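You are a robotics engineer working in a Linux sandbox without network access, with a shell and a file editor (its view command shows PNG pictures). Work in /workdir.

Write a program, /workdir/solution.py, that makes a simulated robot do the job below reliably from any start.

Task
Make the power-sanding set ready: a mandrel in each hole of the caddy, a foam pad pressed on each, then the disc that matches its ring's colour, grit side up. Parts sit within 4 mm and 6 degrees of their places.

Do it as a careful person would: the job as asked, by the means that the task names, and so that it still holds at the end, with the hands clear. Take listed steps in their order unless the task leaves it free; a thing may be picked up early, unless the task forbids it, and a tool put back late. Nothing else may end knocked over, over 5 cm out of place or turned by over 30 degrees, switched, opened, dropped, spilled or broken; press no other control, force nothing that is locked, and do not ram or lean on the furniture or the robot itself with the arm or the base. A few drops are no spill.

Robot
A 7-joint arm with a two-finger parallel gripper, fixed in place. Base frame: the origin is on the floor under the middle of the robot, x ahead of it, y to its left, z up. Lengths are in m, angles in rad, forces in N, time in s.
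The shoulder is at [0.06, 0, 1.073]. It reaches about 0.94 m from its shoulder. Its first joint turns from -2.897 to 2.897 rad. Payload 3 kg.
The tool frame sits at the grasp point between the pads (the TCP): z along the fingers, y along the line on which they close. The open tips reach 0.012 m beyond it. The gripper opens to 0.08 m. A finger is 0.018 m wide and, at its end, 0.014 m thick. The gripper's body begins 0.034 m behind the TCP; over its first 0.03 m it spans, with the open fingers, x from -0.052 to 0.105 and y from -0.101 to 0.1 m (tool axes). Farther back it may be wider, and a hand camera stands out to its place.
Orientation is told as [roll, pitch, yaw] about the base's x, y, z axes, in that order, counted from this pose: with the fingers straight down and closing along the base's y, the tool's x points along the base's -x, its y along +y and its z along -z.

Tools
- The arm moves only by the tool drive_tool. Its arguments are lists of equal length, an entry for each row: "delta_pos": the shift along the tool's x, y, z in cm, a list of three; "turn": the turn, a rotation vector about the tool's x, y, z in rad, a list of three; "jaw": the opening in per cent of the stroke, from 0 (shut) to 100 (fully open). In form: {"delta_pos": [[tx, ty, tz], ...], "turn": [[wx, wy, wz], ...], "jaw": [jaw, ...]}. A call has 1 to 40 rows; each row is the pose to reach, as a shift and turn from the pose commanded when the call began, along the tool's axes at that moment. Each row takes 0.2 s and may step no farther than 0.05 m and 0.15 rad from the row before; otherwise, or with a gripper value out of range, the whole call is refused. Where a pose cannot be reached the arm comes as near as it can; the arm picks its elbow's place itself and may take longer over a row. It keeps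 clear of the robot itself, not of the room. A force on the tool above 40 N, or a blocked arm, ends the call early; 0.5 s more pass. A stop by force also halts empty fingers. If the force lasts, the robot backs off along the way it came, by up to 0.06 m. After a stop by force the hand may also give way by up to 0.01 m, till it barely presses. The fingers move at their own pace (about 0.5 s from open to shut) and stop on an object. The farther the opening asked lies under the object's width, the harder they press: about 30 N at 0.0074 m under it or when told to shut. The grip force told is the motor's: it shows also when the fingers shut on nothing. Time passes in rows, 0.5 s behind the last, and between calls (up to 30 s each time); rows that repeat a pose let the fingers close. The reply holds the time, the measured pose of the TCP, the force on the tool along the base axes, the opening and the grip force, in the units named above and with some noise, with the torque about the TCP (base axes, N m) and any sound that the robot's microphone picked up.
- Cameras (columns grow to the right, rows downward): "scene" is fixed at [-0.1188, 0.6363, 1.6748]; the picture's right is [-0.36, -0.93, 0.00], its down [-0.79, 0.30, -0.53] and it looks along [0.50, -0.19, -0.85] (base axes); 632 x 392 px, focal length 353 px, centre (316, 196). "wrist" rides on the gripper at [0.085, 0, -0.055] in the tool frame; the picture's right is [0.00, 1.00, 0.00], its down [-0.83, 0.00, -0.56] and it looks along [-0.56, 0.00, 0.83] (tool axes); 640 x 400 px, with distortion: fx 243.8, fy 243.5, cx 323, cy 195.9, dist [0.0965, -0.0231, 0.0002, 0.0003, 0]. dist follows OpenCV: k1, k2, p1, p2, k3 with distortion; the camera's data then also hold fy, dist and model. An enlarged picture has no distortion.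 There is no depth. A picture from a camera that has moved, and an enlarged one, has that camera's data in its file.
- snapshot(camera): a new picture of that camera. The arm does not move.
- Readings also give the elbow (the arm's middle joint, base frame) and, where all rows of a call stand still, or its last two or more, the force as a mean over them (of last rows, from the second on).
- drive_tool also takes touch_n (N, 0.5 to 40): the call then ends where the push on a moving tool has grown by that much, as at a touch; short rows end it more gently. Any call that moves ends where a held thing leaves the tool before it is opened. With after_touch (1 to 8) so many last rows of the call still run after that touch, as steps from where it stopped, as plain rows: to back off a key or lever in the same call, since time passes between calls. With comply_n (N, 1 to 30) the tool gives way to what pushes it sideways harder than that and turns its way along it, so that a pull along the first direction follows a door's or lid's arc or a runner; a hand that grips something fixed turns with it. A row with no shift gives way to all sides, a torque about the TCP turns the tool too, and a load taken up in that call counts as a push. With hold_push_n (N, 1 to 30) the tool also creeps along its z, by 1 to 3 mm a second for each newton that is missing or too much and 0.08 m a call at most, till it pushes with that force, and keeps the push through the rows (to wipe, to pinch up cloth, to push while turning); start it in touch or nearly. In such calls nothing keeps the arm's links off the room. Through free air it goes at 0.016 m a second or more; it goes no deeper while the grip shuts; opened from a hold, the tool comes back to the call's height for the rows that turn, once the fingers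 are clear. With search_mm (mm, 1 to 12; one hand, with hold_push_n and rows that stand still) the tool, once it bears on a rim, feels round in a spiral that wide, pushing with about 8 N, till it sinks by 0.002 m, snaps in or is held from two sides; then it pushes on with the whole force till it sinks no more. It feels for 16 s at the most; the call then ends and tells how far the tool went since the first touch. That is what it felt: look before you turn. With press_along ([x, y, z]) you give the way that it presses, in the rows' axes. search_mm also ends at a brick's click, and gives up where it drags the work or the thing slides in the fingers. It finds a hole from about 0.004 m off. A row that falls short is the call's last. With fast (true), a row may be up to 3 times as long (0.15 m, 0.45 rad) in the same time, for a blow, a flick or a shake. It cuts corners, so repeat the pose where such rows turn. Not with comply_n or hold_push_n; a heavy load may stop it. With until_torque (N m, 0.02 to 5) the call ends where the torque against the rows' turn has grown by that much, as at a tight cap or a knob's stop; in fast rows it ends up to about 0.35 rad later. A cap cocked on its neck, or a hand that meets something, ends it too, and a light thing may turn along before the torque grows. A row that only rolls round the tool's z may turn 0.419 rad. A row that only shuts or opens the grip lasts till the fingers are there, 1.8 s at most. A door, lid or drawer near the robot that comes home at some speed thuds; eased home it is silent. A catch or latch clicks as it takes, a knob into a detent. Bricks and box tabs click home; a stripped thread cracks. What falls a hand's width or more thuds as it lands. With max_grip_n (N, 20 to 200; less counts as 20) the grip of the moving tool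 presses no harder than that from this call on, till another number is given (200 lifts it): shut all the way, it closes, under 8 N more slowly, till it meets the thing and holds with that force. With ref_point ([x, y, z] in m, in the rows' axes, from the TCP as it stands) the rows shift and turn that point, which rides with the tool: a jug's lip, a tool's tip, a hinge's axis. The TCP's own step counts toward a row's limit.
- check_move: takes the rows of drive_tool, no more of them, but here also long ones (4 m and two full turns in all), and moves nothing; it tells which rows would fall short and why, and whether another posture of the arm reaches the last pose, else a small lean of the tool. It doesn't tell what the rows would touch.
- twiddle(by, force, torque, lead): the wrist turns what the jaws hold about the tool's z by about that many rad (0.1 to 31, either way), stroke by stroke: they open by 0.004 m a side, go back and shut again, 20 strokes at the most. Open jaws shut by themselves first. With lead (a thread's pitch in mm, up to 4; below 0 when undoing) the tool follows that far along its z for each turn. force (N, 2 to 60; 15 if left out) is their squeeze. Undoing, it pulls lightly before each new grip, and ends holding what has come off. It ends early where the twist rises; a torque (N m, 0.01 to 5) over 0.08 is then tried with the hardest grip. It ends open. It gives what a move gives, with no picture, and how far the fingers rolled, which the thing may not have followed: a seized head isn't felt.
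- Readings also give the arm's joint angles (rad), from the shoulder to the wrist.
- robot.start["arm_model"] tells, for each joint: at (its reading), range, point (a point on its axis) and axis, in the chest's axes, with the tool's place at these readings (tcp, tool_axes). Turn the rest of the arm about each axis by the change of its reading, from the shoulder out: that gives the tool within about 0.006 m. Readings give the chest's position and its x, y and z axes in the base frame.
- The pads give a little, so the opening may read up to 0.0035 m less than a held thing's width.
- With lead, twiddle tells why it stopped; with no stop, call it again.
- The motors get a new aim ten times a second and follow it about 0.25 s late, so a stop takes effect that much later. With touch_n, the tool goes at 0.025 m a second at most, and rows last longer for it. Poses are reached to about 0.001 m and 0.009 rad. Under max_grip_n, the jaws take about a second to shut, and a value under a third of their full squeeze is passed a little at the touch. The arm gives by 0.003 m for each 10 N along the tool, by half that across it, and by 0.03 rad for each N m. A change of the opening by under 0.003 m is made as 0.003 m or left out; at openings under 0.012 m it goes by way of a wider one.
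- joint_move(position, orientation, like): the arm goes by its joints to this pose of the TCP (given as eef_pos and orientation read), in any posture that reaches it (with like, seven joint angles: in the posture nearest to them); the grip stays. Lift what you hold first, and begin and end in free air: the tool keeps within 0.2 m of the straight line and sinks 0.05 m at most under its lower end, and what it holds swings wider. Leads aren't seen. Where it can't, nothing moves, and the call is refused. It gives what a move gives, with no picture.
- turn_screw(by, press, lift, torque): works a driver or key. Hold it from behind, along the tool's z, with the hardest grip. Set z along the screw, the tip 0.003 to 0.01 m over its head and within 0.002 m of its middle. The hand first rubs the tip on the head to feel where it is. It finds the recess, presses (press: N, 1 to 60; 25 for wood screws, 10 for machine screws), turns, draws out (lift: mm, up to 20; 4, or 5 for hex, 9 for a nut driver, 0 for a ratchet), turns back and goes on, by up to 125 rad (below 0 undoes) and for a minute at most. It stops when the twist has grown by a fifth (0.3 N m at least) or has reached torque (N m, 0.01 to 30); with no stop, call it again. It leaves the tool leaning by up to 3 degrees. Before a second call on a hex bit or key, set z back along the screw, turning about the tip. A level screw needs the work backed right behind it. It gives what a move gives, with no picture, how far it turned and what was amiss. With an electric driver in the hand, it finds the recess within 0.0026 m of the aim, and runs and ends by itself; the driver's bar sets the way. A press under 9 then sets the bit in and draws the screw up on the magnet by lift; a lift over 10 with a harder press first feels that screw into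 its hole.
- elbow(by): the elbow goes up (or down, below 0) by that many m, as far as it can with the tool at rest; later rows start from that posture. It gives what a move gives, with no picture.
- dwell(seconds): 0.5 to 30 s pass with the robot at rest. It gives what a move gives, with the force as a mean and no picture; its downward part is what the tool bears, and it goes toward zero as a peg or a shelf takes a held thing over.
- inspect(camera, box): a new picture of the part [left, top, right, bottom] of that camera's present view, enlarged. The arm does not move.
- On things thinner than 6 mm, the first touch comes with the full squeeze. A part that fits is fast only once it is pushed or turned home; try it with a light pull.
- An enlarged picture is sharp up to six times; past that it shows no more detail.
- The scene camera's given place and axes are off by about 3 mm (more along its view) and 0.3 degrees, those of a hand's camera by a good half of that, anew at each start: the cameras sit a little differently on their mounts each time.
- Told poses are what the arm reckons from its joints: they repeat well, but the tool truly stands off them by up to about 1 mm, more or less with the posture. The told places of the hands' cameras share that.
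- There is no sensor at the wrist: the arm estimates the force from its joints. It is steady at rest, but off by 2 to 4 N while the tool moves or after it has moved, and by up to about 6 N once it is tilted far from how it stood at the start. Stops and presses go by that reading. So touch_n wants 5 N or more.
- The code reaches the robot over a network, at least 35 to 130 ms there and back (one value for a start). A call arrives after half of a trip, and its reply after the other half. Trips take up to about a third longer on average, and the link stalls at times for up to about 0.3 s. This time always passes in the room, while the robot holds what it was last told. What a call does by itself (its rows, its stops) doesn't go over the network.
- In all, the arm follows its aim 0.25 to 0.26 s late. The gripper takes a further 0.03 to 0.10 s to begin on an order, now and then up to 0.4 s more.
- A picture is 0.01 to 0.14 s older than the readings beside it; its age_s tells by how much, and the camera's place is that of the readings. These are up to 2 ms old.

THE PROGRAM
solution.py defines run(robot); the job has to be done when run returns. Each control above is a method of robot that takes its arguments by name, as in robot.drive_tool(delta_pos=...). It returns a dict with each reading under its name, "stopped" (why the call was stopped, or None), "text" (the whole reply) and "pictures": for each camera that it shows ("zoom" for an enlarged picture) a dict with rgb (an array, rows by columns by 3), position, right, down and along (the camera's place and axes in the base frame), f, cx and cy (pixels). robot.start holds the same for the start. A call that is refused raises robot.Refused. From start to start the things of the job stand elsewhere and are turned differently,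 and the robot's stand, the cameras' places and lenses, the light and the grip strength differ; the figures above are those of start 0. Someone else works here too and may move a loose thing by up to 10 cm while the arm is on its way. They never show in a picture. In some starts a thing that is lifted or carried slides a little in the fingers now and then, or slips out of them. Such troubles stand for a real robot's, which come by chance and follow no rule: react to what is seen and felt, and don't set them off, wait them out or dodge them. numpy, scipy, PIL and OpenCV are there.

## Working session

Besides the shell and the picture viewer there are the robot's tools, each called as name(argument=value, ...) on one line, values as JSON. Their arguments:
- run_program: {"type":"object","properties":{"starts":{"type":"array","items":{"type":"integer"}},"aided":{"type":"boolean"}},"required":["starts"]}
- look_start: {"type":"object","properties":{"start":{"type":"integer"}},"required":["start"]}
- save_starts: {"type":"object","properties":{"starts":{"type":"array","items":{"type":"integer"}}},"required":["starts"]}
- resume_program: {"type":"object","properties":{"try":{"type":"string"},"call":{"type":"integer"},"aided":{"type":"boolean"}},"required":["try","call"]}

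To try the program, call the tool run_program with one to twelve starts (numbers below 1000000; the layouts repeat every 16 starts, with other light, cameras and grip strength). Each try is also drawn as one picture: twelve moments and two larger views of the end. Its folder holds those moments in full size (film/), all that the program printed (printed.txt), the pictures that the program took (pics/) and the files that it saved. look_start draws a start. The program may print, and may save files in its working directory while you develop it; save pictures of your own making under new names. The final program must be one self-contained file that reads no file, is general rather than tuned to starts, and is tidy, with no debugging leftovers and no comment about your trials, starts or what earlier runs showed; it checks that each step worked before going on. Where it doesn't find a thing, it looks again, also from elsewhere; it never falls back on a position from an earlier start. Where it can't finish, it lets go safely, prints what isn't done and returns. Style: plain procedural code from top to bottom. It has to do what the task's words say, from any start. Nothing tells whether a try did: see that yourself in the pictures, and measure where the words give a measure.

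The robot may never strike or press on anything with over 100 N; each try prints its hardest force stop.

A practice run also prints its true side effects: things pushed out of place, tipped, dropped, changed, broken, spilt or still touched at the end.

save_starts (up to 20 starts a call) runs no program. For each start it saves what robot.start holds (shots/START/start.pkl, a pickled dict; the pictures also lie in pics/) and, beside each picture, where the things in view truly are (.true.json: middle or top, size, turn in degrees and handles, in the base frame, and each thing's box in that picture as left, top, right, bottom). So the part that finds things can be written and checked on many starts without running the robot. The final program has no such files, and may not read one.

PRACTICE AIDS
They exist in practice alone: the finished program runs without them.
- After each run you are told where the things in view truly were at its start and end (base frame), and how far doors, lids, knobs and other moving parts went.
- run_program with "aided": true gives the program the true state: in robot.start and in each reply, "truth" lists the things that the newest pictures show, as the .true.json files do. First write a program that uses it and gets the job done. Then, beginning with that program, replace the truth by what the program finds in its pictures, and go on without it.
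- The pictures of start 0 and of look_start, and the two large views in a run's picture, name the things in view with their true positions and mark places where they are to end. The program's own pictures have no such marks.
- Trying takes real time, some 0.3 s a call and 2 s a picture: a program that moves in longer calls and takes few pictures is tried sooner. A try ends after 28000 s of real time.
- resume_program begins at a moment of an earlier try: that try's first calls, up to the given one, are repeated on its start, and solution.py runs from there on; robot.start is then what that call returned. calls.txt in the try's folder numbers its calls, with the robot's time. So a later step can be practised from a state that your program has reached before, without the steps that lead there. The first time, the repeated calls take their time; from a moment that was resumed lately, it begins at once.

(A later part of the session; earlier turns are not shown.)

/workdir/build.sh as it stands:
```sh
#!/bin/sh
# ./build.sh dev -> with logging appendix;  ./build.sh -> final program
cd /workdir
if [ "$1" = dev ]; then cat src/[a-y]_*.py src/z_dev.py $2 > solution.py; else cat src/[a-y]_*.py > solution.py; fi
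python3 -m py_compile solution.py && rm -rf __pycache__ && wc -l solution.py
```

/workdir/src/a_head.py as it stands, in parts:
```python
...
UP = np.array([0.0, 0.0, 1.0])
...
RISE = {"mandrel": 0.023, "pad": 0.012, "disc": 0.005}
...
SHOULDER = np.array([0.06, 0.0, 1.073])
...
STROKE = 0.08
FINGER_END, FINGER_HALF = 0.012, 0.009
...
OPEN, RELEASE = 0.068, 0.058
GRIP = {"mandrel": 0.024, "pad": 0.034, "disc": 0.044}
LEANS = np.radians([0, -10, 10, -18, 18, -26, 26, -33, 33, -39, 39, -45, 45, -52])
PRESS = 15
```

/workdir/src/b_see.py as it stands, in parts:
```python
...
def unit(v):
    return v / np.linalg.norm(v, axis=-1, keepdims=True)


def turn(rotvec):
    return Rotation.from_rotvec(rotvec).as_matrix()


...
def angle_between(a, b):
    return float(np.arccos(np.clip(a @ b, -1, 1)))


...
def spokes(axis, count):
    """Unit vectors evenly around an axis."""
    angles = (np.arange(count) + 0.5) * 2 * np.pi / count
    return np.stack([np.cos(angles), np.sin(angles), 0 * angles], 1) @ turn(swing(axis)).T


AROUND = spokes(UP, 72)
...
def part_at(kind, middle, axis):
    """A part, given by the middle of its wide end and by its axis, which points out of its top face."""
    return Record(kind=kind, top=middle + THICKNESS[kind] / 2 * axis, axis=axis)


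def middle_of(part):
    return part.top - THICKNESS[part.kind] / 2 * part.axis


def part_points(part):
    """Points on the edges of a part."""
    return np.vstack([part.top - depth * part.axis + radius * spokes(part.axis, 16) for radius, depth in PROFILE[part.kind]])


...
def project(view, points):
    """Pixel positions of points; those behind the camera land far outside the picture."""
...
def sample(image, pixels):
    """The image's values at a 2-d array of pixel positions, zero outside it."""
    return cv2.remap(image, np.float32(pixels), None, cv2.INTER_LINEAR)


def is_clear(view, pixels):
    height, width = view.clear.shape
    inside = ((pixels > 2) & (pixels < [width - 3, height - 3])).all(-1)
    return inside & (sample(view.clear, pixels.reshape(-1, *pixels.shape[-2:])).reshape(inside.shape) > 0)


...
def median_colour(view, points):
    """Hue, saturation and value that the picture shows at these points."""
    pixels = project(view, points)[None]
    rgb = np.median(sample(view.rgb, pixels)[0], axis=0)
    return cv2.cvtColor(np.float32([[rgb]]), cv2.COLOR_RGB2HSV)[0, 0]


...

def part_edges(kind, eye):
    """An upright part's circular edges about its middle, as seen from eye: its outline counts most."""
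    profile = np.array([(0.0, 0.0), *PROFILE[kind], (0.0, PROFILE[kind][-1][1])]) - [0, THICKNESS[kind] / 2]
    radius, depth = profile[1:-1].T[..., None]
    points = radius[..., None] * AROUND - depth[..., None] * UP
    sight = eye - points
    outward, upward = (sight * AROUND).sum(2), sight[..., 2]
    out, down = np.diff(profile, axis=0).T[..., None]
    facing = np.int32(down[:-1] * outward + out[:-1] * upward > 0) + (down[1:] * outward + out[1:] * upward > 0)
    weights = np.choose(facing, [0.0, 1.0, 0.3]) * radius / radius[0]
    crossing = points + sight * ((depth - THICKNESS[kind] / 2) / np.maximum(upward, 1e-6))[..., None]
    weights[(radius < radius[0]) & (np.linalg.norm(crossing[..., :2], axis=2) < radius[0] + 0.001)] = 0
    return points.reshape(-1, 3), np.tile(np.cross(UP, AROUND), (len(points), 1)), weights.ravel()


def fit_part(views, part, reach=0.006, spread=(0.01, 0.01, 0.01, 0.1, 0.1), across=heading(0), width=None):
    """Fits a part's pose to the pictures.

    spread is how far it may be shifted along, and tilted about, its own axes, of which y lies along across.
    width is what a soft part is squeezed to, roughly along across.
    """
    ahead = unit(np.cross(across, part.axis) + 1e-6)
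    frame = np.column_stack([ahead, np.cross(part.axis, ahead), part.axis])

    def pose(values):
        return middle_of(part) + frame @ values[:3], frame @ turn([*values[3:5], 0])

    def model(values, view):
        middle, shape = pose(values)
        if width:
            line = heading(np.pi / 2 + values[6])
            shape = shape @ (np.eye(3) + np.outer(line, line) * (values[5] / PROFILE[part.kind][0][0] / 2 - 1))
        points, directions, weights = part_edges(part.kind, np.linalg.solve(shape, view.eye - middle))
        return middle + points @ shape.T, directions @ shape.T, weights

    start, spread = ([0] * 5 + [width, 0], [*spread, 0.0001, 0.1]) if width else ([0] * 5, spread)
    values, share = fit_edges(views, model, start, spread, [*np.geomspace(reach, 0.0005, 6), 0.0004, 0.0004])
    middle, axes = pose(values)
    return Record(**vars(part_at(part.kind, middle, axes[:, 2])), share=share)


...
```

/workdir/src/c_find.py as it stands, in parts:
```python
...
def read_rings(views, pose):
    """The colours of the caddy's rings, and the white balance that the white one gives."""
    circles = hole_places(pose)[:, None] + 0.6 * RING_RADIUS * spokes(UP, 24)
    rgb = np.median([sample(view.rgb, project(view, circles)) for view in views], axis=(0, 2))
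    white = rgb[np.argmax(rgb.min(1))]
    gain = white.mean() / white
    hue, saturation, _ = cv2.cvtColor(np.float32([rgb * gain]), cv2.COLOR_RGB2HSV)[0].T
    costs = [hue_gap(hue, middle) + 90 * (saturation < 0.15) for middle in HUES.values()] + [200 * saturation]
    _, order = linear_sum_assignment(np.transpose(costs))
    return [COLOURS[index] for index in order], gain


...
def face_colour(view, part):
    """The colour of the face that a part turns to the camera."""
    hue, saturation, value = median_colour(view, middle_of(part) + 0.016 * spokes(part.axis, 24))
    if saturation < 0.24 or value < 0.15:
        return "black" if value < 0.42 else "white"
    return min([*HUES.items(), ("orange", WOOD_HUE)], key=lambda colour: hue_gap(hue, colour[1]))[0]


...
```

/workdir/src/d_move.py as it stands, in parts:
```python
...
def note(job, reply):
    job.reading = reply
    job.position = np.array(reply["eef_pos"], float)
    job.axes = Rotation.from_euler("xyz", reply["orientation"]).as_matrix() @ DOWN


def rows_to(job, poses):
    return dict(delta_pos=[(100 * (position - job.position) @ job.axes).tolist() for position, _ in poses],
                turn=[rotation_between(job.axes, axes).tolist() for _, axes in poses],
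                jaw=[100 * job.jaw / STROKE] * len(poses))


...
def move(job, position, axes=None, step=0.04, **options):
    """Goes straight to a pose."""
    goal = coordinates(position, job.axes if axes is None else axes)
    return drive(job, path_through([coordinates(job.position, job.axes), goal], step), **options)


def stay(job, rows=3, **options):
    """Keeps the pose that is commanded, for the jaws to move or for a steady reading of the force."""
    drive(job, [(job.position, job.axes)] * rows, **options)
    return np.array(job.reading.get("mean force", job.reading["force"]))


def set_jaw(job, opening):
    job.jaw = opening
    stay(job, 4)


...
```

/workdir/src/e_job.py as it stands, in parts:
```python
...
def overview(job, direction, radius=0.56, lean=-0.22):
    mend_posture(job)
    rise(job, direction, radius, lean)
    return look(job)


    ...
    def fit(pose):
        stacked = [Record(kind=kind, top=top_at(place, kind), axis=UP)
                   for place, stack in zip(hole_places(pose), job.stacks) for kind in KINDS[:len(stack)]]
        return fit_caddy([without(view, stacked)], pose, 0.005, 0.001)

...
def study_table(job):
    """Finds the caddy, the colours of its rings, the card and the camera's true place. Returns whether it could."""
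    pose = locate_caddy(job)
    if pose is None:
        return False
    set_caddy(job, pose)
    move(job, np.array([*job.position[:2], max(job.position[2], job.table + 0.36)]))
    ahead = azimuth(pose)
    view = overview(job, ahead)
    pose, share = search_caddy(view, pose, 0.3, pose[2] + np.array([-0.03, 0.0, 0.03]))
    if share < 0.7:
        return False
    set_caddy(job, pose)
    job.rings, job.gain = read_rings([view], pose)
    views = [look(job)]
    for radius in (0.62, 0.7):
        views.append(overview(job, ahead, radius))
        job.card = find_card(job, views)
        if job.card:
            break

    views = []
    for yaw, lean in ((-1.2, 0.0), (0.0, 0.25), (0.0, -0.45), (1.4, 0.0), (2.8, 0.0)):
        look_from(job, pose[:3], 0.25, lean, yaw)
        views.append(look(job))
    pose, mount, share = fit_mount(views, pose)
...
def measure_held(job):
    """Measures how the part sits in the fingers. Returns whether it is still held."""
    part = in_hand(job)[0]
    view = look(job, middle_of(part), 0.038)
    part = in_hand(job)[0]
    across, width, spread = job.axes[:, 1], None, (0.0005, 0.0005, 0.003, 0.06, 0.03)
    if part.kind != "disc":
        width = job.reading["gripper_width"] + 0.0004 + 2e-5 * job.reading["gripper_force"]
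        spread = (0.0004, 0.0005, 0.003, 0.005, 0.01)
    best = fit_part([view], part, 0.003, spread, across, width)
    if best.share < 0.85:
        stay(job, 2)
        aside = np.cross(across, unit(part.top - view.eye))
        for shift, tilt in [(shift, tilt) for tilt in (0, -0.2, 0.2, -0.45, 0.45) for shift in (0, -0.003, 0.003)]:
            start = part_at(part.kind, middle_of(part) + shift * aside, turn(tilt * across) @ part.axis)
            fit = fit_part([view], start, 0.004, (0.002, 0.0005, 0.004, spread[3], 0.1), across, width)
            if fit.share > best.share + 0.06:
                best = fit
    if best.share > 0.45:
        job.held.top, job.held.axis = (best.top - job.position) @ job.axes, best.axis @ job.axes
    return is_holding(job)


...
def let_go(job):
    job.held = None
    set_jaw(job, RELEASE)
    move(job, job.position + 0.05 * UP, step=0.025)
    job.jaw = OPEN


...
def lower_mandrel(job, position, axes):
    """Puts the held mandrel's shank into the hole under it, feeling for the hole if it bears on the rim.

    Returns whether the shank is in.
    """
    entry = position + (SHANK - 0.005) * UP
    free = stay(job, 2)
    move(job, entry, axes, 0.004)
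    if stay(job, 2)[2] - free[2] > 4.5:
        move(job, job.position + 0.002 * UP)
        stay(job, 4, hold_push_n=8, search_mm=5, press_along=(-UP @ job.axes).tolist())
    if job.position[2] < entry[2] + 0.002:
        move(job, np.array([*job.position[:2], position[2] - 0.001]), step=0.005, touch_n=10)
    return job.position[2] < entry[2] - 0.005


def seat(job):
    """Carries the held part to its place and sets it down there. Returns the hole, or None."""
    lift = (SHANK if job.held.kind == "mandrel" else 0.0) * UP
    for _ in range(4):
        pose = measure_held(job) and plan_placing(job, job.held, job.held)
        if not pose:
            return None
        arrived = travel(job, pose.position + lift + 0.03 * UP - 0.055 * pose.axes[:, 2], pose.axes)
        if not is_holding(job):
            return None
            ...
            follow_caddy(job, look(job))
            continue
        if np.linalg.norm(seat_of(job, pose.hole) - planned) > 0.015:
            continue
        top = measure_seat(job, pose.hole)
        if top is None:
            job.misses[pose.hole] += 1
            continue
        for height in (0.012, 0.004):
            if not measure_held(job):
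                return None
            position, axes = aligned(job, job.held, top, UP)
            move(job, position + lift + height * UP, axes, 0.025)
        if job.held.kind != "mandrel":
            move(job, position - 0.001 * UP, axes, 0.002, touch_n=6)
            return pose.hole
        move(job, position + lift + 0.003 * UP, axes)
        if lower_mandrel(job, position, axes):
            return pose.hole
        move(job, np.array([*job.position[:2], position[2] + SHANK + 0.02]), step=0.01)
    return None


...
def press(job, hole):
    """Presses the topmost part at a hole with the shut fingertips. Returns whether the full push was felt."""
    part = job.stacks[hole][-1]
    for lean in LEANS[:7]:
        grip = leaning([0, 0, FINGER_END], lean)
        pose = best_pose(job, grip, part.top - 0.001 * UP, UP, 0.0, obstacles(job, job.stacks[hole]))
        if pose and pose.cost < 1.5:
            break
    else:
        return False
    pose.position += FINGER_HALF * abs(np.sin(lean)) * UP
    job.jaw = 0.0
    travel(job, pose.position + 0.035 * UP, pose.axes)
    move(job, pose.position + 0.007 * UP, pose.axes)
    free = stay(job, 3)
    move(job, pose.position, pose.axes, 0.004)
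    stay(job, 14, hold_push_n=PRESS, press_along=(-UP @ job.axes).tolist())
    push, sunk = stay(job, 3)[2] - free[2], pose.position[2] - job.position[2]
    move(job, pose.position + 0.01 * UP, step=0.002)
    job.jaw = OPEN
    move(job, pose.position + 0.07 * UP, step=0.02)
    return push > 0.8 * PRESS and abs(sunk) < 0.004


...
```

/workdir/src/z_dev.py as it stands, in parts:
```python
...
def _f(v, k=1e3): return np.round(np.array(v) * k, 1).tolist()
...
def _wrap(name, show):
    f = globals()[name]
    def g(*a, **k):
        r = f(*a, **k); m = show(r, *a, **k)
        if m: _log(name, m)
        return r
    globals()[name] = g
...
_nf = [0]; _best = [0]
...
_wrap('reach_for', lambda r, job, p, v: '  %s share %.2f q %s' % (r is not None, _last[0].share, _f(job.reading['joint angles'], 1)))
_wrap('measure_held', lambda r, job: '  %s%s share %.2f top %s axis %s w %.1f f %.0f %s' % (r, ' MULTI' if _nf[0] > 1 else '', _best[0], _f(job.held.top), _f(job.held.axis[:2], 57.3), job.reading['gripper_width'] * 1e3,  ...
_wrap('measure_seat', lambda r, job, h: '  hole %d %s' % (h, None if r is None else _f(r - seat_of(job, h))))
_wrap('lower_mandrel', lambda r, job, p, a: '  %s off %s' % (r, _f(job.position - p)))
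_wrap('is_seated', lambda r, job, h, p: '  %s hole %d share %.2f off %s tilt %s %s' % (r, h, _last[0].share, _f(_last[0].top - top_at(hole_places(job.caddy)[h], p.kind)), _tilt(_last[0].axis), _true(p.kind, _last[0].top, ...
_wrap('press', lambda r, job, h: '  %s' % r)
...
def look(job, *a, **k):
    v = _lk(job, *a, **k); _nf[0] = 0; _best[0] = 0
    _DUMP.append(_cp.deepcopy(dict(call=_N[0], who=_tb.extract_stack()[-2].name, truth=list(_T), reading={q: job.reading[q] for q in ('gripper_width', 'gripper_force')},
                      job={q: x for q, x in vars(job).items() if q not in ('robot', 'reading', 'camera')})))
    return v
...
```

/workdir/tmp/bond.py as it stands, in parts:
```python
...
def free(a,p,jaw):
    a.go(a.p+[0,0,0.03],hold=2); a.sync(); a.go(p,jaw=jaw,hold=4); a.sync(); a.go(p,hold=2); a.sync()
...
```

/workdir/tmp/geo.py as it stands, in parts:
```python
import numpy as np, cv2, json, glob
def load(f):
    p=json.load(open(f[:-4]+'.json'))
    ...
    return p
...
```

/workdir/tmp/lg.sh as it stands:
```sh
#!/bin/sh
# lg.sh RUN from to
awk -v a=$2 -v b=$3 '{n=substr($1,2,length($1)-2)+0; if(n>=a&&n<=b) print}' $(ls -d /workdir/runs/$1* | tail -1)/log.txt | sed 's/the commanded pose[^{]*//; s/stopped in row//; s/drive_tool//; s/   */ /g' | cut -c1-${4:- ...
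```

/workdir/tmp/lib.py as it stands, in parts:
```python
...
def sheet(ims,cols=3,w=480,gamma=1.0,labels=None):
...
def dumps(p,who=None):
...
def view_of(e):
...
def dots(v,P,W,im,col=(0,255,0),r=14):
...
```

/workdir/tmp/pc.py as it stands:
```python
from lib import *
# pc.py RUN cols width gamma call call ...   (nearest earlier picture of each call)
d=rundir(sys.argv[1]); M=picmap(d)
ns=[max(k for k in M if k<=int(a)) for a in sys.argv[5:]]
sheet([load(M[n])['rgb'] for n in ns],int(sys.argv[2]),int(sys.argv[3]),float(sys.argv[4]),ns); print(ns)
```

```bash
cd /workdir/tmp && ls -la ../runs/02[345]*/dump.pkl | cut -c25-; df -h /workdir | tail -1; sed -n '236,246p;444,452p' ../runs/024_start4/calls.txt; ./lg.sh 024_start4 236 250; python3 pc.py 024_start4 4 400 0.8 238 243 244 445 450 451 288 293
```

```text
       0 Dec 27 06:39 ../runs/023_start0/dump.pkl
       0 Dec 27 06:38 ../runs/023_start1/dump.pkl
       0 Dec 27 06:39 ../runs/023_start8/dump.pkl
       0 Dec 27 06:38 ../runs/023_start9/dump.pkl
 1774553 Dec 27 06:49 ../runs/024_start10/dump.pkl
 1944369 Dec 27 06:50 ../runs/024_start11/dump.pkl
 1813711 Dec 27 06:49 ../runs/024_start12/dump.pkl
 1830103 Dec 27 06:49 ../runs/024_start3/dump.pkl
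 1928025 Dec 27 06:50 ../runs/024_start4/dump.pkl
 2070765 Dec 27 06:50 ../runs/024_start5/dump.pkl
 1786367 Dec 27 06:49 ../runs/024_start6/dump.pkl
 1754836 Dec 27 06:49 ../runs/024_start7/dump.pkl
/dev/vda        252G  3.1G   79G   4% /
236 260.6 s inspect
237 262.6 s drive_tool
238 262.7 s inspect
239 263.7 s drive_tool
240 265.2 s drive_tool
241 266.6 s drive_tool
242 267.9 s drive_tool
243 269.5 s drive_tool
244 269.6 s snapshot
245 271.4 s inspect
246 273.1 s drive_tool
444 492.1 s drive_tool
445 492.1 s inspect
446 493.1 s drive_tool
447 494.5 s drive_tool
448 496.1 s drive_tool
449 497.4 s drive_tool
450 498.6 s drive_tool
451 498.6 s snapshot
452 500.1 s inspect
[236] remeasure True orange 3 views share 0.91 at [665.3, 87.3, 760.6] tilt 0.1 hsv ERR [0.3, -0.7, -0.4] truetilt 0
[239] reach_for True share 0.96 q [0.4, 0.7, -0.2, 1.9, 0.3, 0.5, -0.4]
[240] STOP 4: the held thing left the tool; {} [0.6652, 0.087, 0.7631] 0.0346
[245] remeasure True orange 1 views share 0.94 at [719.2, 141.1, 760.3] tilt 0.2 hsv ERR [1.1, 0.1, -0.7] truetilt 0
[245] plan_grasp pad orange at [719.2, 141.1, 760.3] tilt 0.2 -> lean 0 yaw 33 gap 2.7 stretch 0.596 cost 1.44
[248] remeasure True orange 2 views share 0.90 at [719.0, 141.1, 760.8] tilt 0.6 hsv ERR [0.9, 0.1, -0.2] truetilt 0
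[250] remeasure True orange 3 views share 0.92 at [719.2, 141.5, 759.8] tilt 0.6 hsv ERR [1.2, 0.5, -1.2] truetilt 0
[238, 238, 244, 445, 445, 451, 288, 288]
```

View /workdir/tmp/a.png

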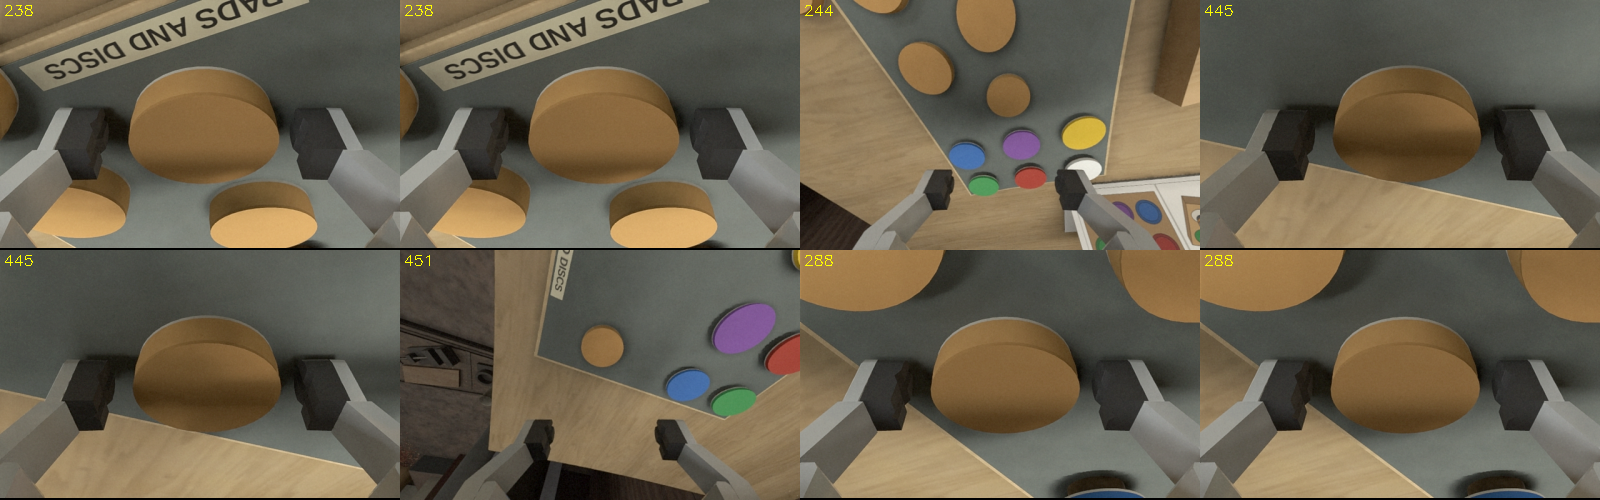

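```bash
cd /workdir/tmp && python3 - <<'E'
from lib import *
import collections
D=collections.defaultdict(list)
for p in ('024',):
  for e in dumps(p):
    j=e['job']; k=(j.held.kind if j.held else 'none',round(j.jaw,3))
    D[k].append((e['reading']['gripper_width']*1e3-j.jaw*1e3,e['reading']['gripper_force']))
for k,v in D.items(): print(k,len(v),np.percentile(v,[0,1,10,50,90,99,100],axis=0).T)
E
grep -h "measure_held" ../runs/024_start3/log.txt | head -32 | cut -c1-170; cat t6.py
```

```text
('none', 0.068) 1201 [[-10.6 -10.4  -9.7   0.    0.3   0.6   0.6]
 [  0.    0.    0.    0.1   0.1   0.2   0.3]]
('mandrel', 0.024) 250 [[ 8.    8.    8.3   8.7  10.7  11.3  11.3 ]
 [17.7  17.9  20.48 34.   37.6  41.8  42.2 ]]
('pad', 0.034) 240 [[ 1.4   1.4   1.6   1.9   2.7   3.    3.  ]
 [ 8.2   8.24  9.1  10.3  11.41 12.22 12.3 ]]
('disc', 0.044) 241 [[-0.2   6.2   6.2   6.5   6.7   6.7   6.7 ]
 [ 0.   19.   19.9  35.   42.3  43.64 43.8 ]]
[41] measure_held   True share 0.88 top [0.1, -0.2, -1.2] axis [0.0, 0.0] w 32.7 f 32 
[46] measure_held   True share 0.90 top [0.1, -0.3, -1.2] axis [0.0, -0.0] w 32.7 f 32 
[48] measure_held   True share 0.88 top [0.1, -0.3, -1.2] axis [0.0, -0.0] w 32.7 f 33 
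[72] measure_held   True share 0.95 top [0.7, -0.5, 0.1] axis [17.0, 0.0] w 33.0 f 32 ERR [-0.7, -0.6, -0.2] truetilt 1
[77] measure_held   True share 0.97 top [0.7, -0.5, 0.0] axis [16.7, -0.0] w 33.0 f 31 ERR [-0.8, -0.1, -0.1] truetilt 1
[79] measure_held   True share 0.97 top [0.8, -0.5, -0.0] axis [16.5, -0.0] w 33.0 f 31 ERR [-0.1, -0.4, -0.6] truetilt 1
[103] measure_held   True MULTI share 0.84 top [0.2, 0.6, 0.1] axis [0.1, -0.0] w 32.7 f 35 ERR [0.5, 0.2, -0.1] truetilt 4
[108] measure_held   True share 0.88 top [0.1, -0.3, -0.5] axis [0.3, -0.0] w 32.7 f 35 ERR [1.2, -0.3, -0.6] truetilt 3
[110] measure_held   True share 0.86 top [0.0, -0.3, -0.4] axis [0.5, -0.1] w 32.7 f 35 ERR [0.4, 0.3, -1.1] truetilt 4
[117] measure_held   True share 0.86 top [-0.0, -0.3, -0.4] axis [0.6, -0.1] w 32.7 f 35 ERR [1.4, 0.6, -0.0] truetilt 4
[122] measure_held   True share 0.87 top [-0.1, -0.3, -0.3] axis [0.6, -0.1] w 32.7 f 35 ERR [0.4, 0.3, -0.5] truetilt 3
[124] measure_held   True share 0.86 top [-0.2, -0.3, -0.2] axis [0.7, -0.1] w 32.7 f 35 ERR [0.7, 1.2, -0.3] truetilt 4
[131] measure_held   True share 0.86 top [-0.2, -0.3, -0.2] axis [0.8, -0.2] w 32.7 f 35 ERR [1.2, 1.0, -0.8] truetilt 4
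[136] measure_held   True share 0.87 top [-0.3, -0.3, -0.1] axis [0.8, -0.2] w 32.7 f 35 ERR [1.3, 0.4, -0.8] truetilt 3
[138] measure_held   True share 0.86 top [-0.3, -0.3, -0.1] axis [0.9, -0.2] w 32.7 f 36 ERR [0.5, 0.5, -0.4] truetilt 4
[161] measure_held   True share 0.89 top [0.1, -0.4, -0.9] axis [0.0, 0.0] w 32.7 f 34 ERR [0.5, 0.8, -0.5] truetilt 1
[166] measure_held   True share 0.88 top [0.2, -0.3, -0.9] axis [-0.1, -0.0] w 32.7 f 34 ERR [0.3, 0.1, -0.4] truetilt 2
[168] measure_held   True share 0.90 top [0.3, -0.3, -1.0] axis [-0.2, -0.0] w 32.7 f 34 ERR [0.2, 0.1, 0.2] truetilt 1
[191] measure_held   True share 0.93 top [-0.3, -0.4, -1.2] axis [-0.3, -0.0] w 32.7 f 34 ERR [0.4, -0.8, 0.2] truetilt 1
[196] measure_held   True share 0.94 top [-0.4, -0.4, -1.1] axis [-0.2, -0.0] w 32.7 f 34 ERR [-0.3, -1.0, -0.3] truetilt 1
[198] measure_held   True share 0.93 top [-0.5, -0.4, -1.1] axis [-0.2, -0.1] w 32.7 f 33 ERR [0.3, 0.1, -0.4] truetilt 1
[221] measure_held   True share 0.92 top [-0.1, -0.5, -0.8] axis [-0.3, 0.0] w 33.0 f 31 ERR [0.2, 0.1, -0.3] truetilt 0
[226] measure_held   True share 0.89 top [-0.1, -0.5, -0.8] axis [-0.2, 0.0] w 33.0 f 31 ERR [-0.0, -0.4, -0.5] truetilt 1
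[228] measure_held   True share 0.94 top [-0.1, -0.5, -0.8] axis [-0.3, -0.0] w 33.0 f 32 ERR [0.5, -0.2, -0.4] truetilt 0
[257] measure_held   True MULTI share 0.89 top [2.2, 0.4, 5.6] axis [17.3, 0.1] w 35.6 f 10 ERR [0.0, -0.0, 0.6] truetilt 0
[262] measure_held   True share 0.97 top [2.7, -0.4, 5.2] axis [17.2, 0.1] w 35.6 f 10 ERR [0.2, -0.7, 0.1] truetilt 1
[264] measure_held   True share 0.96 top [2.9, -0.5, 5.1] axis [17.0, 0.0] w 35.6 f 10 ERR [0.6, 0.5, 0.9] truetilt 1
[292] measure_held   True share 0.89 top [-0.1, -0.5, 1.6] axis [-0.3, 0.0] w 35.6 f 11 ERR [0.2, -0.4, -0.2] truetilt 0
[297] measure_held   True share 0.98 top [0.2, -0.5, 1.5] axis [-0.5, 0.0] w 35.6 f 11 
[299] measure_held   True share 0.99 top [0.4, -0.5, 1.3] axis [-0.5, -0.0] w 35.6 f 11 
[328] measure_held   True MULTI share 0.81 top [-0.9, 0.1, 3.7] axis [-10.8, 0.0] w 35.6 f 10 ERR [0.7, -0.4, 0.7] truetilt 1
[334] measure_held   True MULTI share 0.98 top [0.2, 0.4, 3.6] axis [-9.7, 0.1] w 35.6 f 11 ERR [-0.0, -1.1, 0.2] truetilt 1
from lib import *
import copy
ims=[];lab=[]
sp=eval(sys.argv[1]); kinds=sys.argv[2].split(','); show=[int(a) for a in sys.argv[3:]]
cur=None
for e in dumps('013',['measure_held']):
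    j=e['job']; h=j.held
    if h.kind not in kinds: continue
    if abs(h.top[1])==0: 
        nom=copy.deepcopy(h); cur=copy.deepcopy(h); n=0
        print('\n%s %d %s lean %3.0f'%(e['dir'][-3:-1],e['call'],h.kind[0],np.degrees(np.arcsin(-h.axis[0]))),end='')
    n+=1
    if n>3: continue
    v=view_of(e); w=e['reading']['gripper_width']; f=e['reading']['gripper_force']
    p=Record(kind=h.kind,top=j.position+j.axes@cur.top,axis=j.axes@cur.axis)
    r=fit_part([v],p,0.003,sp,j.axes[:,1],None if h.kind=='disc' else w+0.0004+2e-5*f)
    cur.top=(r.top-j.position)@j.axes; cur.axis=r.axis@j.axes
    X=np.cross([0,1,0],nom.axis); d=middle_of(cur)-middle_of(nom)
    print(' | %5.1f %4.1f %4.1f t %5.1f %4.1f s%.2f'%(d@X*1e3,d[1]*1e3,d@nom.axis*1e3,cur.axis@X*57.3,cur.axis[1]*57.3,r.share),end='')
    if e['call'] in show:
        im=(255*(v.raw/255)**.6).astype(np.uint8); P,D,W=r.model(r.values,v); dots(v,P,W,im); ims.append(im); lab.append(e['call'])
print()
if ims: sheet(ims[:6],3,560,1,lab)
```

```bash
cd /workdir && python3 - <<'E'
import re
s=open('src/b_see.py').read()
old=s[s.index('def part_edges'):s.index('def fit_part')]
new='''def part_edges(kind, eye):
    """An upright part's edges about its middle, as seen from eye: its outline counts most."""
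    profile = np.array([(0.0, 0.0), *PROFILE[kind], (0.0, PROFILE[kind][-1][1])]) - [0, THICKNESS[kind] / 2]
    radius, depth = profile[1:-1].T[..., None]
    points = radius[..., None] * AROUND - depth[..., None] * UP
    outward, upward = ((eye - points) * AROUND).sum(2), (eye - points)[..., 2]
    out, down = np.diff(profile, axis=0).T[..., None]
    facing = np.int32(down[:-1] * outward + out[:-1] * upward > 0) + (down[1:] * outward + out[1:] * upward > 0)
    weights = (np.choose(facing, [0.0, 1.0, 0.3]) * radius / radius[0]).ravel()
    points, directions = points.reshape(-1, 3), np.tile(np.cross(UP, AROUND), (len(points), 1))
    if kind == "mandrel":
        side = radius[-1] * unit(np.cross(UP, eye) + 1e-9)
        shank = [sign * side - along * UP for sign in (-1, 1) for along in np.linspace(*depth[-2:, 0], 18)[1:-1]]
        points, directions = np.vstack([points, shank]), np.vstack([directions, [UP] * len(shank)])
        weights = np.append(weights, [0.8] * len(shank))
        under = -THICKNESS[kind] / 2 - points[:, 2]
        crossing = points + (eye - points) * (under / np.maximum(eye[2] - points[:, 2], 1e-6))[:, None]
        weights[(under > 0.001) & (np.linalg.norm(crossing[:, :2], axis=1) < radius[0] + 0.001)] = 0
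    return points, directions, weights


'''
open('src/b_see.py','w').write(s.replace(old,new))
E
cat > tmp/t9.py <<'E'
from lib import *
# mandrel in-hand: tilt vs truth for several priors
res={}
sps=[(0.0004,0.0005,0.003,0.005,0.01),(0.0004,0.0005,0.003,0.02,0.01),(0.0004,0.0005,0.003,0.05,0.01),(0.0006,0.0005,0.003,0.05,0.03)]
rows=[]
for e in dumps(sys.argv[1],['measure_held']):
    j=e['job']; h=j.held
    if h.kind!='mandrel': continue
    v=view_of(e); w=e['reading']['gripper_width']; f=e['reading']['gripper_force']
    p=Record(kind=h.kind,top=j.position+j.axes@h.top,axis=j.axes@h.axis)
    T=[t for t in e['truth'] if t['name']=='sanding mandrel' and np.linalg.norm(t['centre']-(p.top-.0235*p.axis))<.01]
    if not T: continue
    r=[fit_part([v],p,0.003,sp,j.axes[:,1],w+0.0004+2e-5*f) for sp in sps]
    tl=[np.degrees(angle_between(x.axis,UP)) for x in r]
    err=[np.linalg.norm((x.top-.0235*x.axis-T[0]['centre'])[:2])*1e3 for x in r]
    rows.append([T[0]['tilt'],*tl,*[x.share for x in r],*err])
    if T[0]['tilt']<10 and (T[0]['tilt']>=2 or max(tl)>2.2): print(e['dir'][-4:],e['call'],'lean %.0f'%np.degrees(np.arcsin(-h.axis[0])),T[0]['tilt'],np.round(tl,1),np.round([x.share for x in r],2),np.round([(x.axis@j.axes)[1]*57.3 for x in r],1))
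R=np.array(rows); R=R[R[:,0]<10]; n=len(sps)
print('tilt rms',np.sqrt(((R[:,1:1+n]-R[:,:1])**2).mean(0)),'share',R[:,1+n:1+2*n].mean(0),'err',R[:,1+2*n:].mean(0),len(R))
E
cd tmp && python3 t9.py 024
```

```text
t10/ 44 lean 0 2 [0.8 0.6 2.3 2.3] [0.74 0.83 0.91 0.91] [-0.  -0.8 -2.8 -2.9]
t10/ 50 lean -0 3 [0.2 0.8 1.  1. ] [0.75 0.8  0.8  0.8 ] [0.  0.8 1.  1. ]
t10/ 52 lean -0 3 [0.2 2.5 2.7 2.7] [0.82 0.92 0.93 0.94] [-0.1 -2.4 -2.5 -2.5]
t10/ 106 lean 0 4 [0.9 1.  2.4 2.4] [0.78 0.79 0.94 0.94] [ 0.   0.4 -2.  -2. ]
t10/ 111 lean -0 3 [0.2 0.7 1.4 1.4] [0.76 0.82 0.79 0.79] [-0.1 -0.9  1.2  1.2]
t10/ 113 lean -0 3 [0.2 1.4 1.6 1.6] [0.73 0.91 0.91 0.92] [-0.  -1.6 -1.8 -1.8]
t10/ 136 lean 0 2 [0.4 1.1 1.1 1.2] [0.83 0.93 0.93 0.93] [-0.1 -0.9 -0.9 -0.9]
t10/ 141 lean -0 2 [0.5 0.9 1.2 1.2] [0.86 0.96 0.96 0.96] [-0.3 -0.7 -1.  -1. ]
t10/ 143 lean 0 2 [0.1 1.1 1.1 1.1] [0.8  0.88 0.88 0.88] [-0.1 -1.  -1.1 -1.1]
t11/ 88 lean 0 2 [0.5 0.8 0.8 0.8] [0.91 0.92 0.92 0.91] [-0.1 -0.4 -0.4 -0.4]
t11/ 148 lean 0 2 [0.6 1.2 1.8 1.8] [0.86 0.84 0.87 0.83] [ 0.  -0.8 -1.4 -1.4]
t11/ 153 lean -1 2 [0.2 1.7 1.8 1.8] [0.86 0.95 0.95 0.95] [ 0.  -1.6 -1.7 -1.7]
t11/ 155 lean -1 2 [0.1 0.2 0.2 0.2] [0.81 0.83 0.83 0.83] [-0.1 -0.2 -0.2 -0.2]
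t11/ 183 lean 0 3 [1.3 1.5 1.5 1.9] [0.86 0.9  0.9  0.88] [0.3 0.6 0.7 0.7]
t11/ 185 lean -1 2 [0.3 0.7 1.1 1. ] [0.82 0.9  0.91 0.91] [0.3 0.9 1.3 1.3]
t12/ 74 lean 0 2 [0.6 0.7 1.8 1.8] [0.8  0.86 0.92 0.92] [-0.  -0.8 -2.  -1.9]
t12/ 79 lean -0 2 [0.2 1.4 2.4 2.4] [0.75 0.85 0.89 0.89] [-0.  -1.2 -2.2 -2.2]
t12/ 81 lean -1 2 [0.5 1.9 2.  2. ] [0.74 0.85 0.85 0.85] [-0.  -1.7 -1.9 -1.9]
t12/ 104 lean 0 2 [0.6 1.3 1.6 1.7] [0.74 0.82 0.87 0.91] [-0.1 -0.9 -1.2 -1.1]
t12/ 137 lean 0 2 [0.4 2.  2.2 2.2] [0.8  0.92 0.92 0.92] [ 0.  -2.3 -2.5 -2.5]
t12/ 142 lean -0 2 [0.4 2.3 2.5 2.4] [0.78 0.92 0.93 0.93] [ 0.  -2.3 -2.5 -2.5]
t12/ 144 lean -0 3 [0.3 2.6 2.8 2.8] [0.76 0.91 0.91 0.91] [-0.  -2.4 -2.6 -2.6]
t12/ 167 lean 0 4 [0.4 0.6 4.1 4.1] [0.71 0.71 0.91 0.91] [-0.  -0.2 -3.8 -3.9]
t12/ 173 lean 0 4 [0.3 0.5 0.5 0.5] [0.79 0.78 0.78 0.77] [-0.  -0.3 -0.3 -0.3]
t12/ 176 lean 0 4 [0.1 0.2 0.2 0.3] [0.74 0.74 0.74 0.74] [0.1 0.2 0.3 0.3]
t12/ 205 lean 0 2 [0.3 1.1 1.1 1.2] [0.79 0.88 0.88 0.86] [-0.1 -0.8 -0.9 -1. ]
rt3/ 102 lean 0 4 [0.4 0.4 0.4 0.7] [0.78 0.79 0.79 0.8 ] [-0.1 -0.2 -0.2 -0.2]
rt3/ 108 lean -0 3 [0.6 1.2 1.3 3.3] [0.82 0.81 0.82 0.95] [ 0.1 -1.5 -1.6 -3.7]
rt3/ 110 lean -0 4 [0.3 0.4 0.4 0.4] [0.81 0.81 0.81 0.81] [-0. -0. -0. -0.]
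rt3/ 117 lean -0 4 [0.4 0.3 3.7 3.7] [0.8  0.81 0.9  0.92] [-0.   0.2 -3.4 -3.4]
rt3/ 122 lean -1 3 [0.3 0.5 1.4 1.3] [0.82 0.82 0.82 0.82] [-0.   0.2 -1.7 -1.7]
rt3/ 124 lean -1 4 [0.2 0.4 0.5 0.6] [0.81 0.81 0.81 0.81] [-0.1  0.2  0.3  0.3]
rt3/ 131 lean -1 4 [0.2 0.3 3.1 3.2] [0.82 0.81 0.89 0.9 ] [-0.1  0.  -3.3 -3.3]
rt3/ 136 lean -1 3 [0.1 0.5 0.6 0.6] [0.81 0.82 0.82 0.82] [-0.1  0.3  0.3  0.3]
rt3/ 138 lean -1 4 [0.4 0.5 0.5 0.6] [0.81 0.81 0.81 0.82] [-0.1  0.2  0.3  0.3]
rt3/ 166 lean -0 2 [0.4 0.5 0.5 0.6] [0.82 0.85 0.85 0.86] [-0.1 -0.5 -0.5 -0.5]
rt4/ 44 lean 0 2 [0.4 0.4 0.4 0.5] [0.87 0.88 0.88 0.88] [-0.1 -0.2 -0.3 -0.3]
rt4/ 49 lean -0 2 [0.3 0.5 0.5 0.5] [0.9  0.91 0.91 0.91] [-0.2 -0.3 -0.3 -0.3]
rt4/ 51 lean -0 2 [0.4 0.5 0.5 0.6] [0.88 0.89 0.9  0.89] [-0.3 -0.4 -0.4 -0.4]
rt4/ 104 lean 0 3 [0.9 1.  1.  1. ] [0.77 0.93 0.93 0.93] [-0.  -1.  -1.1 -1.1]
rt4/ 109 lean -0 4 [0.2 1.2 1.3 1.3] [0.74 0.91 0.92 0.92] [-0.1 -1.1 -1.2 -1.1]
rt4/ 112 lean -1 4 [0.1 1.3 1.4 1.4] [0.75 0.84 0.86 0.88] [ 0.  -1.2 -1.3 -1.3]
rt4/ 145 lean 1 2 [0.5 0.5 0.5 0.6] [0.79 0.79 0.79 0.79] [0.2 0.5 0.6 0.5]
rt7/ 102 lean 0 2 [0.7 1.3 1.6 1.6] [0.82 0.92 0.92 0.95] [-0.1 -2.1 -2.4 -2.4]
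rt7/ 107 lean 0 3 [0.3 1.4 1.5 1.5] [0.75 0.85 0.86 0.86] [-0.1 -1.3 -1.4 -1.4]
rt7/ 109 lean 0 2 [0.3 0.7 1.7 1.7] [0.71 0.76 0.84 0.84] [-0.1 -0.9 -1.9 -2. ]
tilt rms [1.61 1.36 1.16 1.12] share [0.85 0.89 0.89 0.9 ] err [0.98 0.95 0.93 0.91] 126
```

```bash
cd /workdir/tmp && cat >> lib.py <<'E'
_fe=fit_edges; LAST={}
def fit_edges(views,model,*a):
    r=_fe(views,model,*a); LAST.update(model=model,values=r[0]); return r
def overlay(v,gamma=.6):
    im=(255*(v.raw/255)**gamma).astype(np.uint8); P,D,W=LAST['model'](LAST['values'],v); dots(v,P,W,im); return im
E
python3 - <<'E'
from lib import *
ims=[]
for e in list(dumps('024_start3',['measure_held']))+list(dumps('024_start12',['measure_held']))+list(dumps('024_start4',['measure_held'])):
    if (e['dir'][-3:],e['call']) not in (('t3/',110),('t3/',117),('12/',173),('t4/',109)): continue
    j=e['job']; h=j.held
    v=view_of(e); w=e['reading']['gripper_width']; f=e['reading']['gripper_force']
    p=Record(kind=h.kind,top=j.position+j.axes@h.top,axis=j.axes@h.axis)
    r=fit_part([v],p,0.003,(0.0006,0.0005,0.003,0.05,0.03),j.axes[:,1],w+0.0004+2e-5*f)
    ims.append(overlay(v,.5))
sheet(ims,2,700)
E
```

```text
(no output)
```

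View /workdir/tmp/a.png

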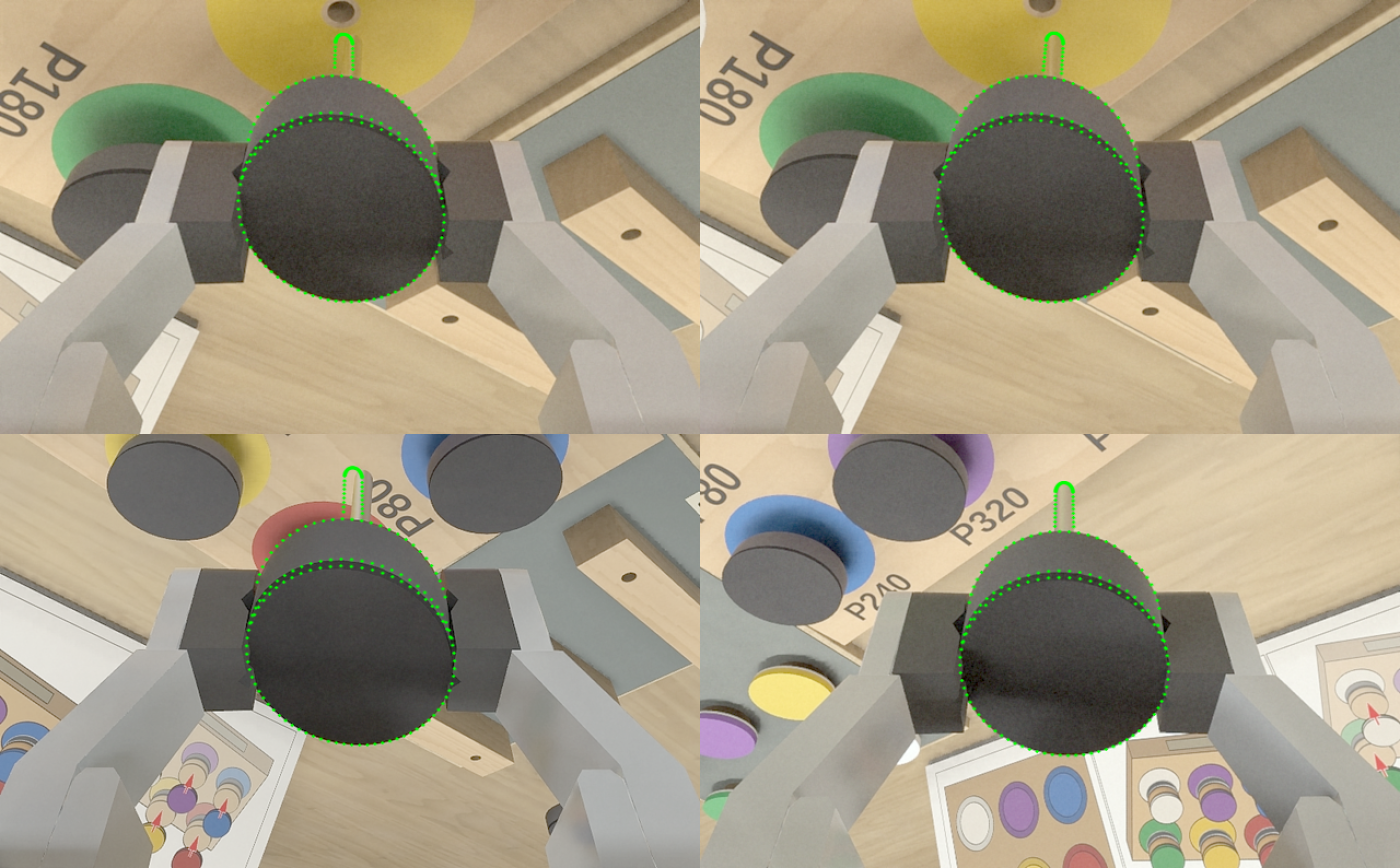

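```bash
cd /workdir && python3 - <<'E'
def sub(f,old,new):
    s=open(f).read(); assert s.count(old)==1,(f,old,s.count(old)); open(f,'w').write(s.replace(old,new))
sub('src/a_head.py','GRIP = {"mandrel": 0.024, "pad": 0.034, "disc": 0.044}','GRIP = {"mandrel": 0.032, "pad": 0.039, "disc": 0.046}')
sub('src/c_find.py','''    rgb = np.median([sample(view.rgb, project(view, circles)) for view in views], axis=(0, 2))
''','''    samples = np.hstack([sample(view.rgb, project(view, circles)) for view in views])
    shown = np.hstack([is_clear(view, project(view, circles)) for view in views])
    rgb = np.array([np.median(ring[seen] if seen.any() else ring, axis=0) for ring, seen in zip(samples, shown)])
''')
sub('src/e_job.py','''    view = overview(job, ahead)
    pose, share''','''    view = overview(job, ahead, np.clip(np.linalg.norm((pose[:3] - SHOULDER)[:2]), 0.42, 0.56))
    pose, share''')
sub('src/e_job.py','''    job.rings, job.gain = read_rings([view], pose)
    views = [look(job)]
    for radius in (0.62, 0.7):
        views.append(overview(job, ahead, radius))
''','''    job.gain = job.gain * read_rings([view], pose)[1]
    views = [look(job)]
    for direction, radius in ((0.0, 0.62), (0.0, 0.7), (0.45, 0.62), (-0.45, 0.62)):
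        views.append(overview(job, ahead + direction, radius))
''')
sub('src/d_move.py','''def set_jaw(job, opening):
    job.jaw = opening
    stay(job, 4)
''','''def set_jaw(job, *openings):
    """Takes the jaws through these openings, with the hand at rest."""
    job.jaw = openings[-1]
    rows = rows_to(job, [(job.position, job.axes)] * (len(openings) + 3))
    rows["jaw"][:len(openings)] = [100 * float(opening) / STROKE for opening in openings]
    note(job, job.robot.drive_tool(**rows))
''')
sub('src/e_job.py','''    set_jaw(job, RELEASE)
''','''    set_jaw(job, *np.arange(RELEASE, job.jaw + 0.003, -0.004)[::-1], RELEASE)
''')
sub('src/e_job.py','''        spread = (0.0004, 0.0005, 0.003, 0.005, 0.01)
    best = fit_part([view], part, 0.003, spread, across, width)
''','''        spread = (0.0006, 0.0005, 0.003, 0.05 if part.kind == "mandrel" else 0.01, 0.02)
    starts = [part_at(part.kind, middle_of(part), turn(roll * np.cross(across, part.axis)) @ part.axis)
              for roll in ((0, -0.06, 0.06) if part.kind == "mandrel" else (0,))]
    best = max((fit_part([view], start, 0.003, spread, across, width) for start in starts), key=lambda fit: fit.share)
''')
sub('src/e_job.py','''    if stay(job, 2)[2] - free[2] > 4.5:
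''','''    if stay(job, 2)[2] - free[2] > 4.5 or job.position[2] > entry[2] + 0.0012:
''')
sub('src/e_job.py','''def seat(job):
''','''def lower_flat(job, position, axes, top):
    """Sets a pad or a disc down, but keeps the fingertips off the face that it is to rest on."""
    half = job.reading["gripper_width"] / 2
    tips = np.array([[x, y, FINGER_END] for x in np.linspace(-FINGER_HALF, FINGER_HALF, 7) for y in (-half, half)])
    tips = tips @ axes.T + position - top
    room = tips[np.linalg.norm(tips[:, :2], axis=1) < 0.027, 2].min(initial=1.0) + RISE[job.held.kind]
    move(job, position + max(-0.001, 0.0005 - room) * UP, axes, 0.002, touch_n=6)


def seat(job):
''')
sub('src/e_job.py','''        for height in (0.012, 0.004):
''','''        for height in (0.014, 0.007):
''')
sub('src/e_job.py','''            move(job, position - 0.001 * UP, axes, 0.002, touch_n=6)
''','''            lower_flat(job, position, axes, top)
''')
sub('src/e_job.py','''hold_push_n=PRESS, press''','''hold_push_n=PRESS + float(np.clip(free[2], -2, 5)), press''')
sub('src/z_dev.py',"""_wrap('is_seated'""","""_wrap('lower_flat', lambda r, job, p, a, t: '  off %s' % _f(job.position - p))
_wrap('is_seated'""")
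sub('src/z_dev.py',"""' MULTI' if _nf[0] > 1""","""' MULTI' if _nf[0] > 3""")
E
cat > tmp/t10.py <<'E'
from lib import *
rows=[]
for e in dumps(sys.argv[1],['measure_held']):
    j=e['job']; h=j.held
    if h.kind!='mandrel': continue
    v=view_of(e); w=e['reading']['gripper_width']; f=e['reading']['gripper_force']
    p=Record(kind=h.kind,top=j.position+j.axes@h.top,axis=j.axes@h.axis)
    T=[t for t in e['truth'] if t['name']=='sanding mandrel' and np.linalg.norm(t['centre']-(p.top-.0235*p.axis))<.01]
    if not T: continue
    ac=j.axes[:,1]
    r=[fit_part([v],part_at(p.kind,middle_of(p),turn(roll*np.cross(ac,p.axis))@p.axis),0.003,(.0006,.0005,.003,.05,.02),ac,w+0.0004+2e-5*f) for roll in (0,-.06,.06)]
    b=max(r,key=lambda x:x.share)
    tl=np.degrees(angle_between(b.axis,UP))
    rows.append([T[0]['tilt'],tl,b.share])
    if T[0]['tilt']<10 and abs(tl-T[0]['tilt'])>1.4: print(e['dir'][-4:],e['call'],'lean %.0f'%np.degrees(np.arcsin(-h.axis[0])),T[0]['tilt'],np.round([x.share for x in r],2),np.round([(x.axis@j.axes)[1]*57.3 for x in r],1))
R=np.array(rows); R=R[R[:,0]<10]
print('tilt rms',np.sqrt(((R[:,1]-R[:,0])**2).mean(0)),'share',R[:,2].mean(0),len(R))
E
cd tmp && python3 t10.py 024
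python3 - <<'E'
from lib import *
import collections
D=collections.defaultdict(list)
for e in dumps('024',['reach_for','fit_one','is_seated']):
    if 'zoom' not in e['file']: continue
    j=e['job']; v=view_of(e)
    parts=j.loose+[s[-1] for s in j.stacks if s]
    px=np.array([project(v,p.top) for p in parts]); d=np.linalg.norm(px-np.array(v.clear.shape[::-1])/2,axis=1)
    p=parts[np.argmin(d)]
    if d.min()<60 and p.colour in('black','white'):
        f=fit_part([v],p)
        if f.share>.8: D[p.colour].append(median_colour(v,middle_of(f)+.016*spokes(f.axis,24))[1:])
for k,x in D.items(): print(k,len(x),np.percentile(x,[0,5,50,95,100],axis=0).T)
E
```

```text
t10/ 106 lean 0 4 [0.94 0.78 0.94] [-2.   0.6 -2.1]
t10/ 111 lean -0 3 [0.78 0.78 0.8 ] [ 1.2  1.3 -5. ]
rt4/ 44 lean 0 2 [0.88 0.87 0.83] [-0.3 -0.2 -3.2]
rt4/ 49 lean -0 2 [0.91 0.9  0.91] [-0.3 -0.3 -0.4]
rt4/ 51 lean -0 2 [0.89 0.89 0.9 ] [-0.4 -0.4 -0.4]
rt4/ 104 lean 0 3 [0.93 0.76 0.86] [-1.1  2.7 -4.2]
rt4/ 109 lean -0 4 [0.92 0.78 0.92] [-1.1  2.4 -1.2]
rt4/ 112 lean -1 4 [0.88 0.87 0.89] [-1.3 -1.2 -1.3]
rt4/ 145 lean 1 2 [0.79 0.78 0.66] [ 0.5  0.6 -3.4]
rt6/ 172 lean 0 0 [0.81 0.75 0.83] [ 1.2  4.2 -2.2]
rt7/ 140 lean 0 0 [0.85 0.75 0.81] [ 1.6  4.9 -1.5]
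tilt rms 0.7657760873782106 share 0.9080811667464066 126
black 194 [[0.02 0.02 0.07 0.24 0.61]
 [0.04 0.05 0.1  0.17 0.75]]
white 44 [[0.   0.01 0.02 0.08 0.09]
 [0.38 0.4  0.63 0.84 0.89]]
```

```bash
cd /workdir/tmp && python3 - <<'E'
from lib import *
import collections
D=collections.defaultdict(list)
for e in dumps('024',['overview','fit_one']):
    if 'wrist' not in e['file']: continue
    j=e['job']; v=view_of(e)
    if j.outline is None: continue
    for t in e['truth']:
        if t['name']=='sanding mandrel':
            c=np.array(t['centre'])
            if t['tilt']<5: p=Record(kind='mandrel',top=c+.0235*UP,axis=UP)
            else:
                q=[p for p in j.loose if p.kind=='mandrel' and np.linalg.norm(p.top-c)<.03]
                if not q: continue
                p=q[0]
            if any(len(s)>1 and np.linalg.norm((s[0].top-c)[:2])<.02 for s in j.stacks): continue
            if not is_clear(v,project(v,part_points(p))[None]).all(): continue
            f=fit_part([v],p)
            if f.share>.8: D['up' if t['tilt']<5 else 'lying'].append(median_colour(v,middle_of(f)+.016*spokes(f.axis,24))[1:])
for k,x in D.items(): print(k,len(x),np.percentile(x,[0,5,50,95,99,100],axis=0).T)
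E
```

```text
up 101 [[0.01 0.02 0.04 0.1  0.15 0.21]
 [0.05 0.08 0.11 0.15 0.16 0.18]]
```

```bash
cd /workdir && cat > tmp/ed.py <<'E'
def sub(f,old,new):
    f='/workdir/src/'+f; s=open(f).read(); assert s.count(old)==1,(f,old,s.count(old)); open(f,'w').write(s.replace(old,new))
def between(f,start,end,new):
    f='/workdir/src/'+f; s=open(f).read(); a=s.index(start); b=s.index(end,a) if end else len(s); open(f,'w').write(s[:a]+new+s[b:])
E
cd tmp && python3 - <<'E'
from ed import *
sub('c_find.py','''"black" if value < 0.42 else "white"''','''"black" if value < (0.28 if part.kind == "disc" else 0.42) else "white"''')
E
cd .. && ./build.sh dev
```

```text
1421 solution.py
```

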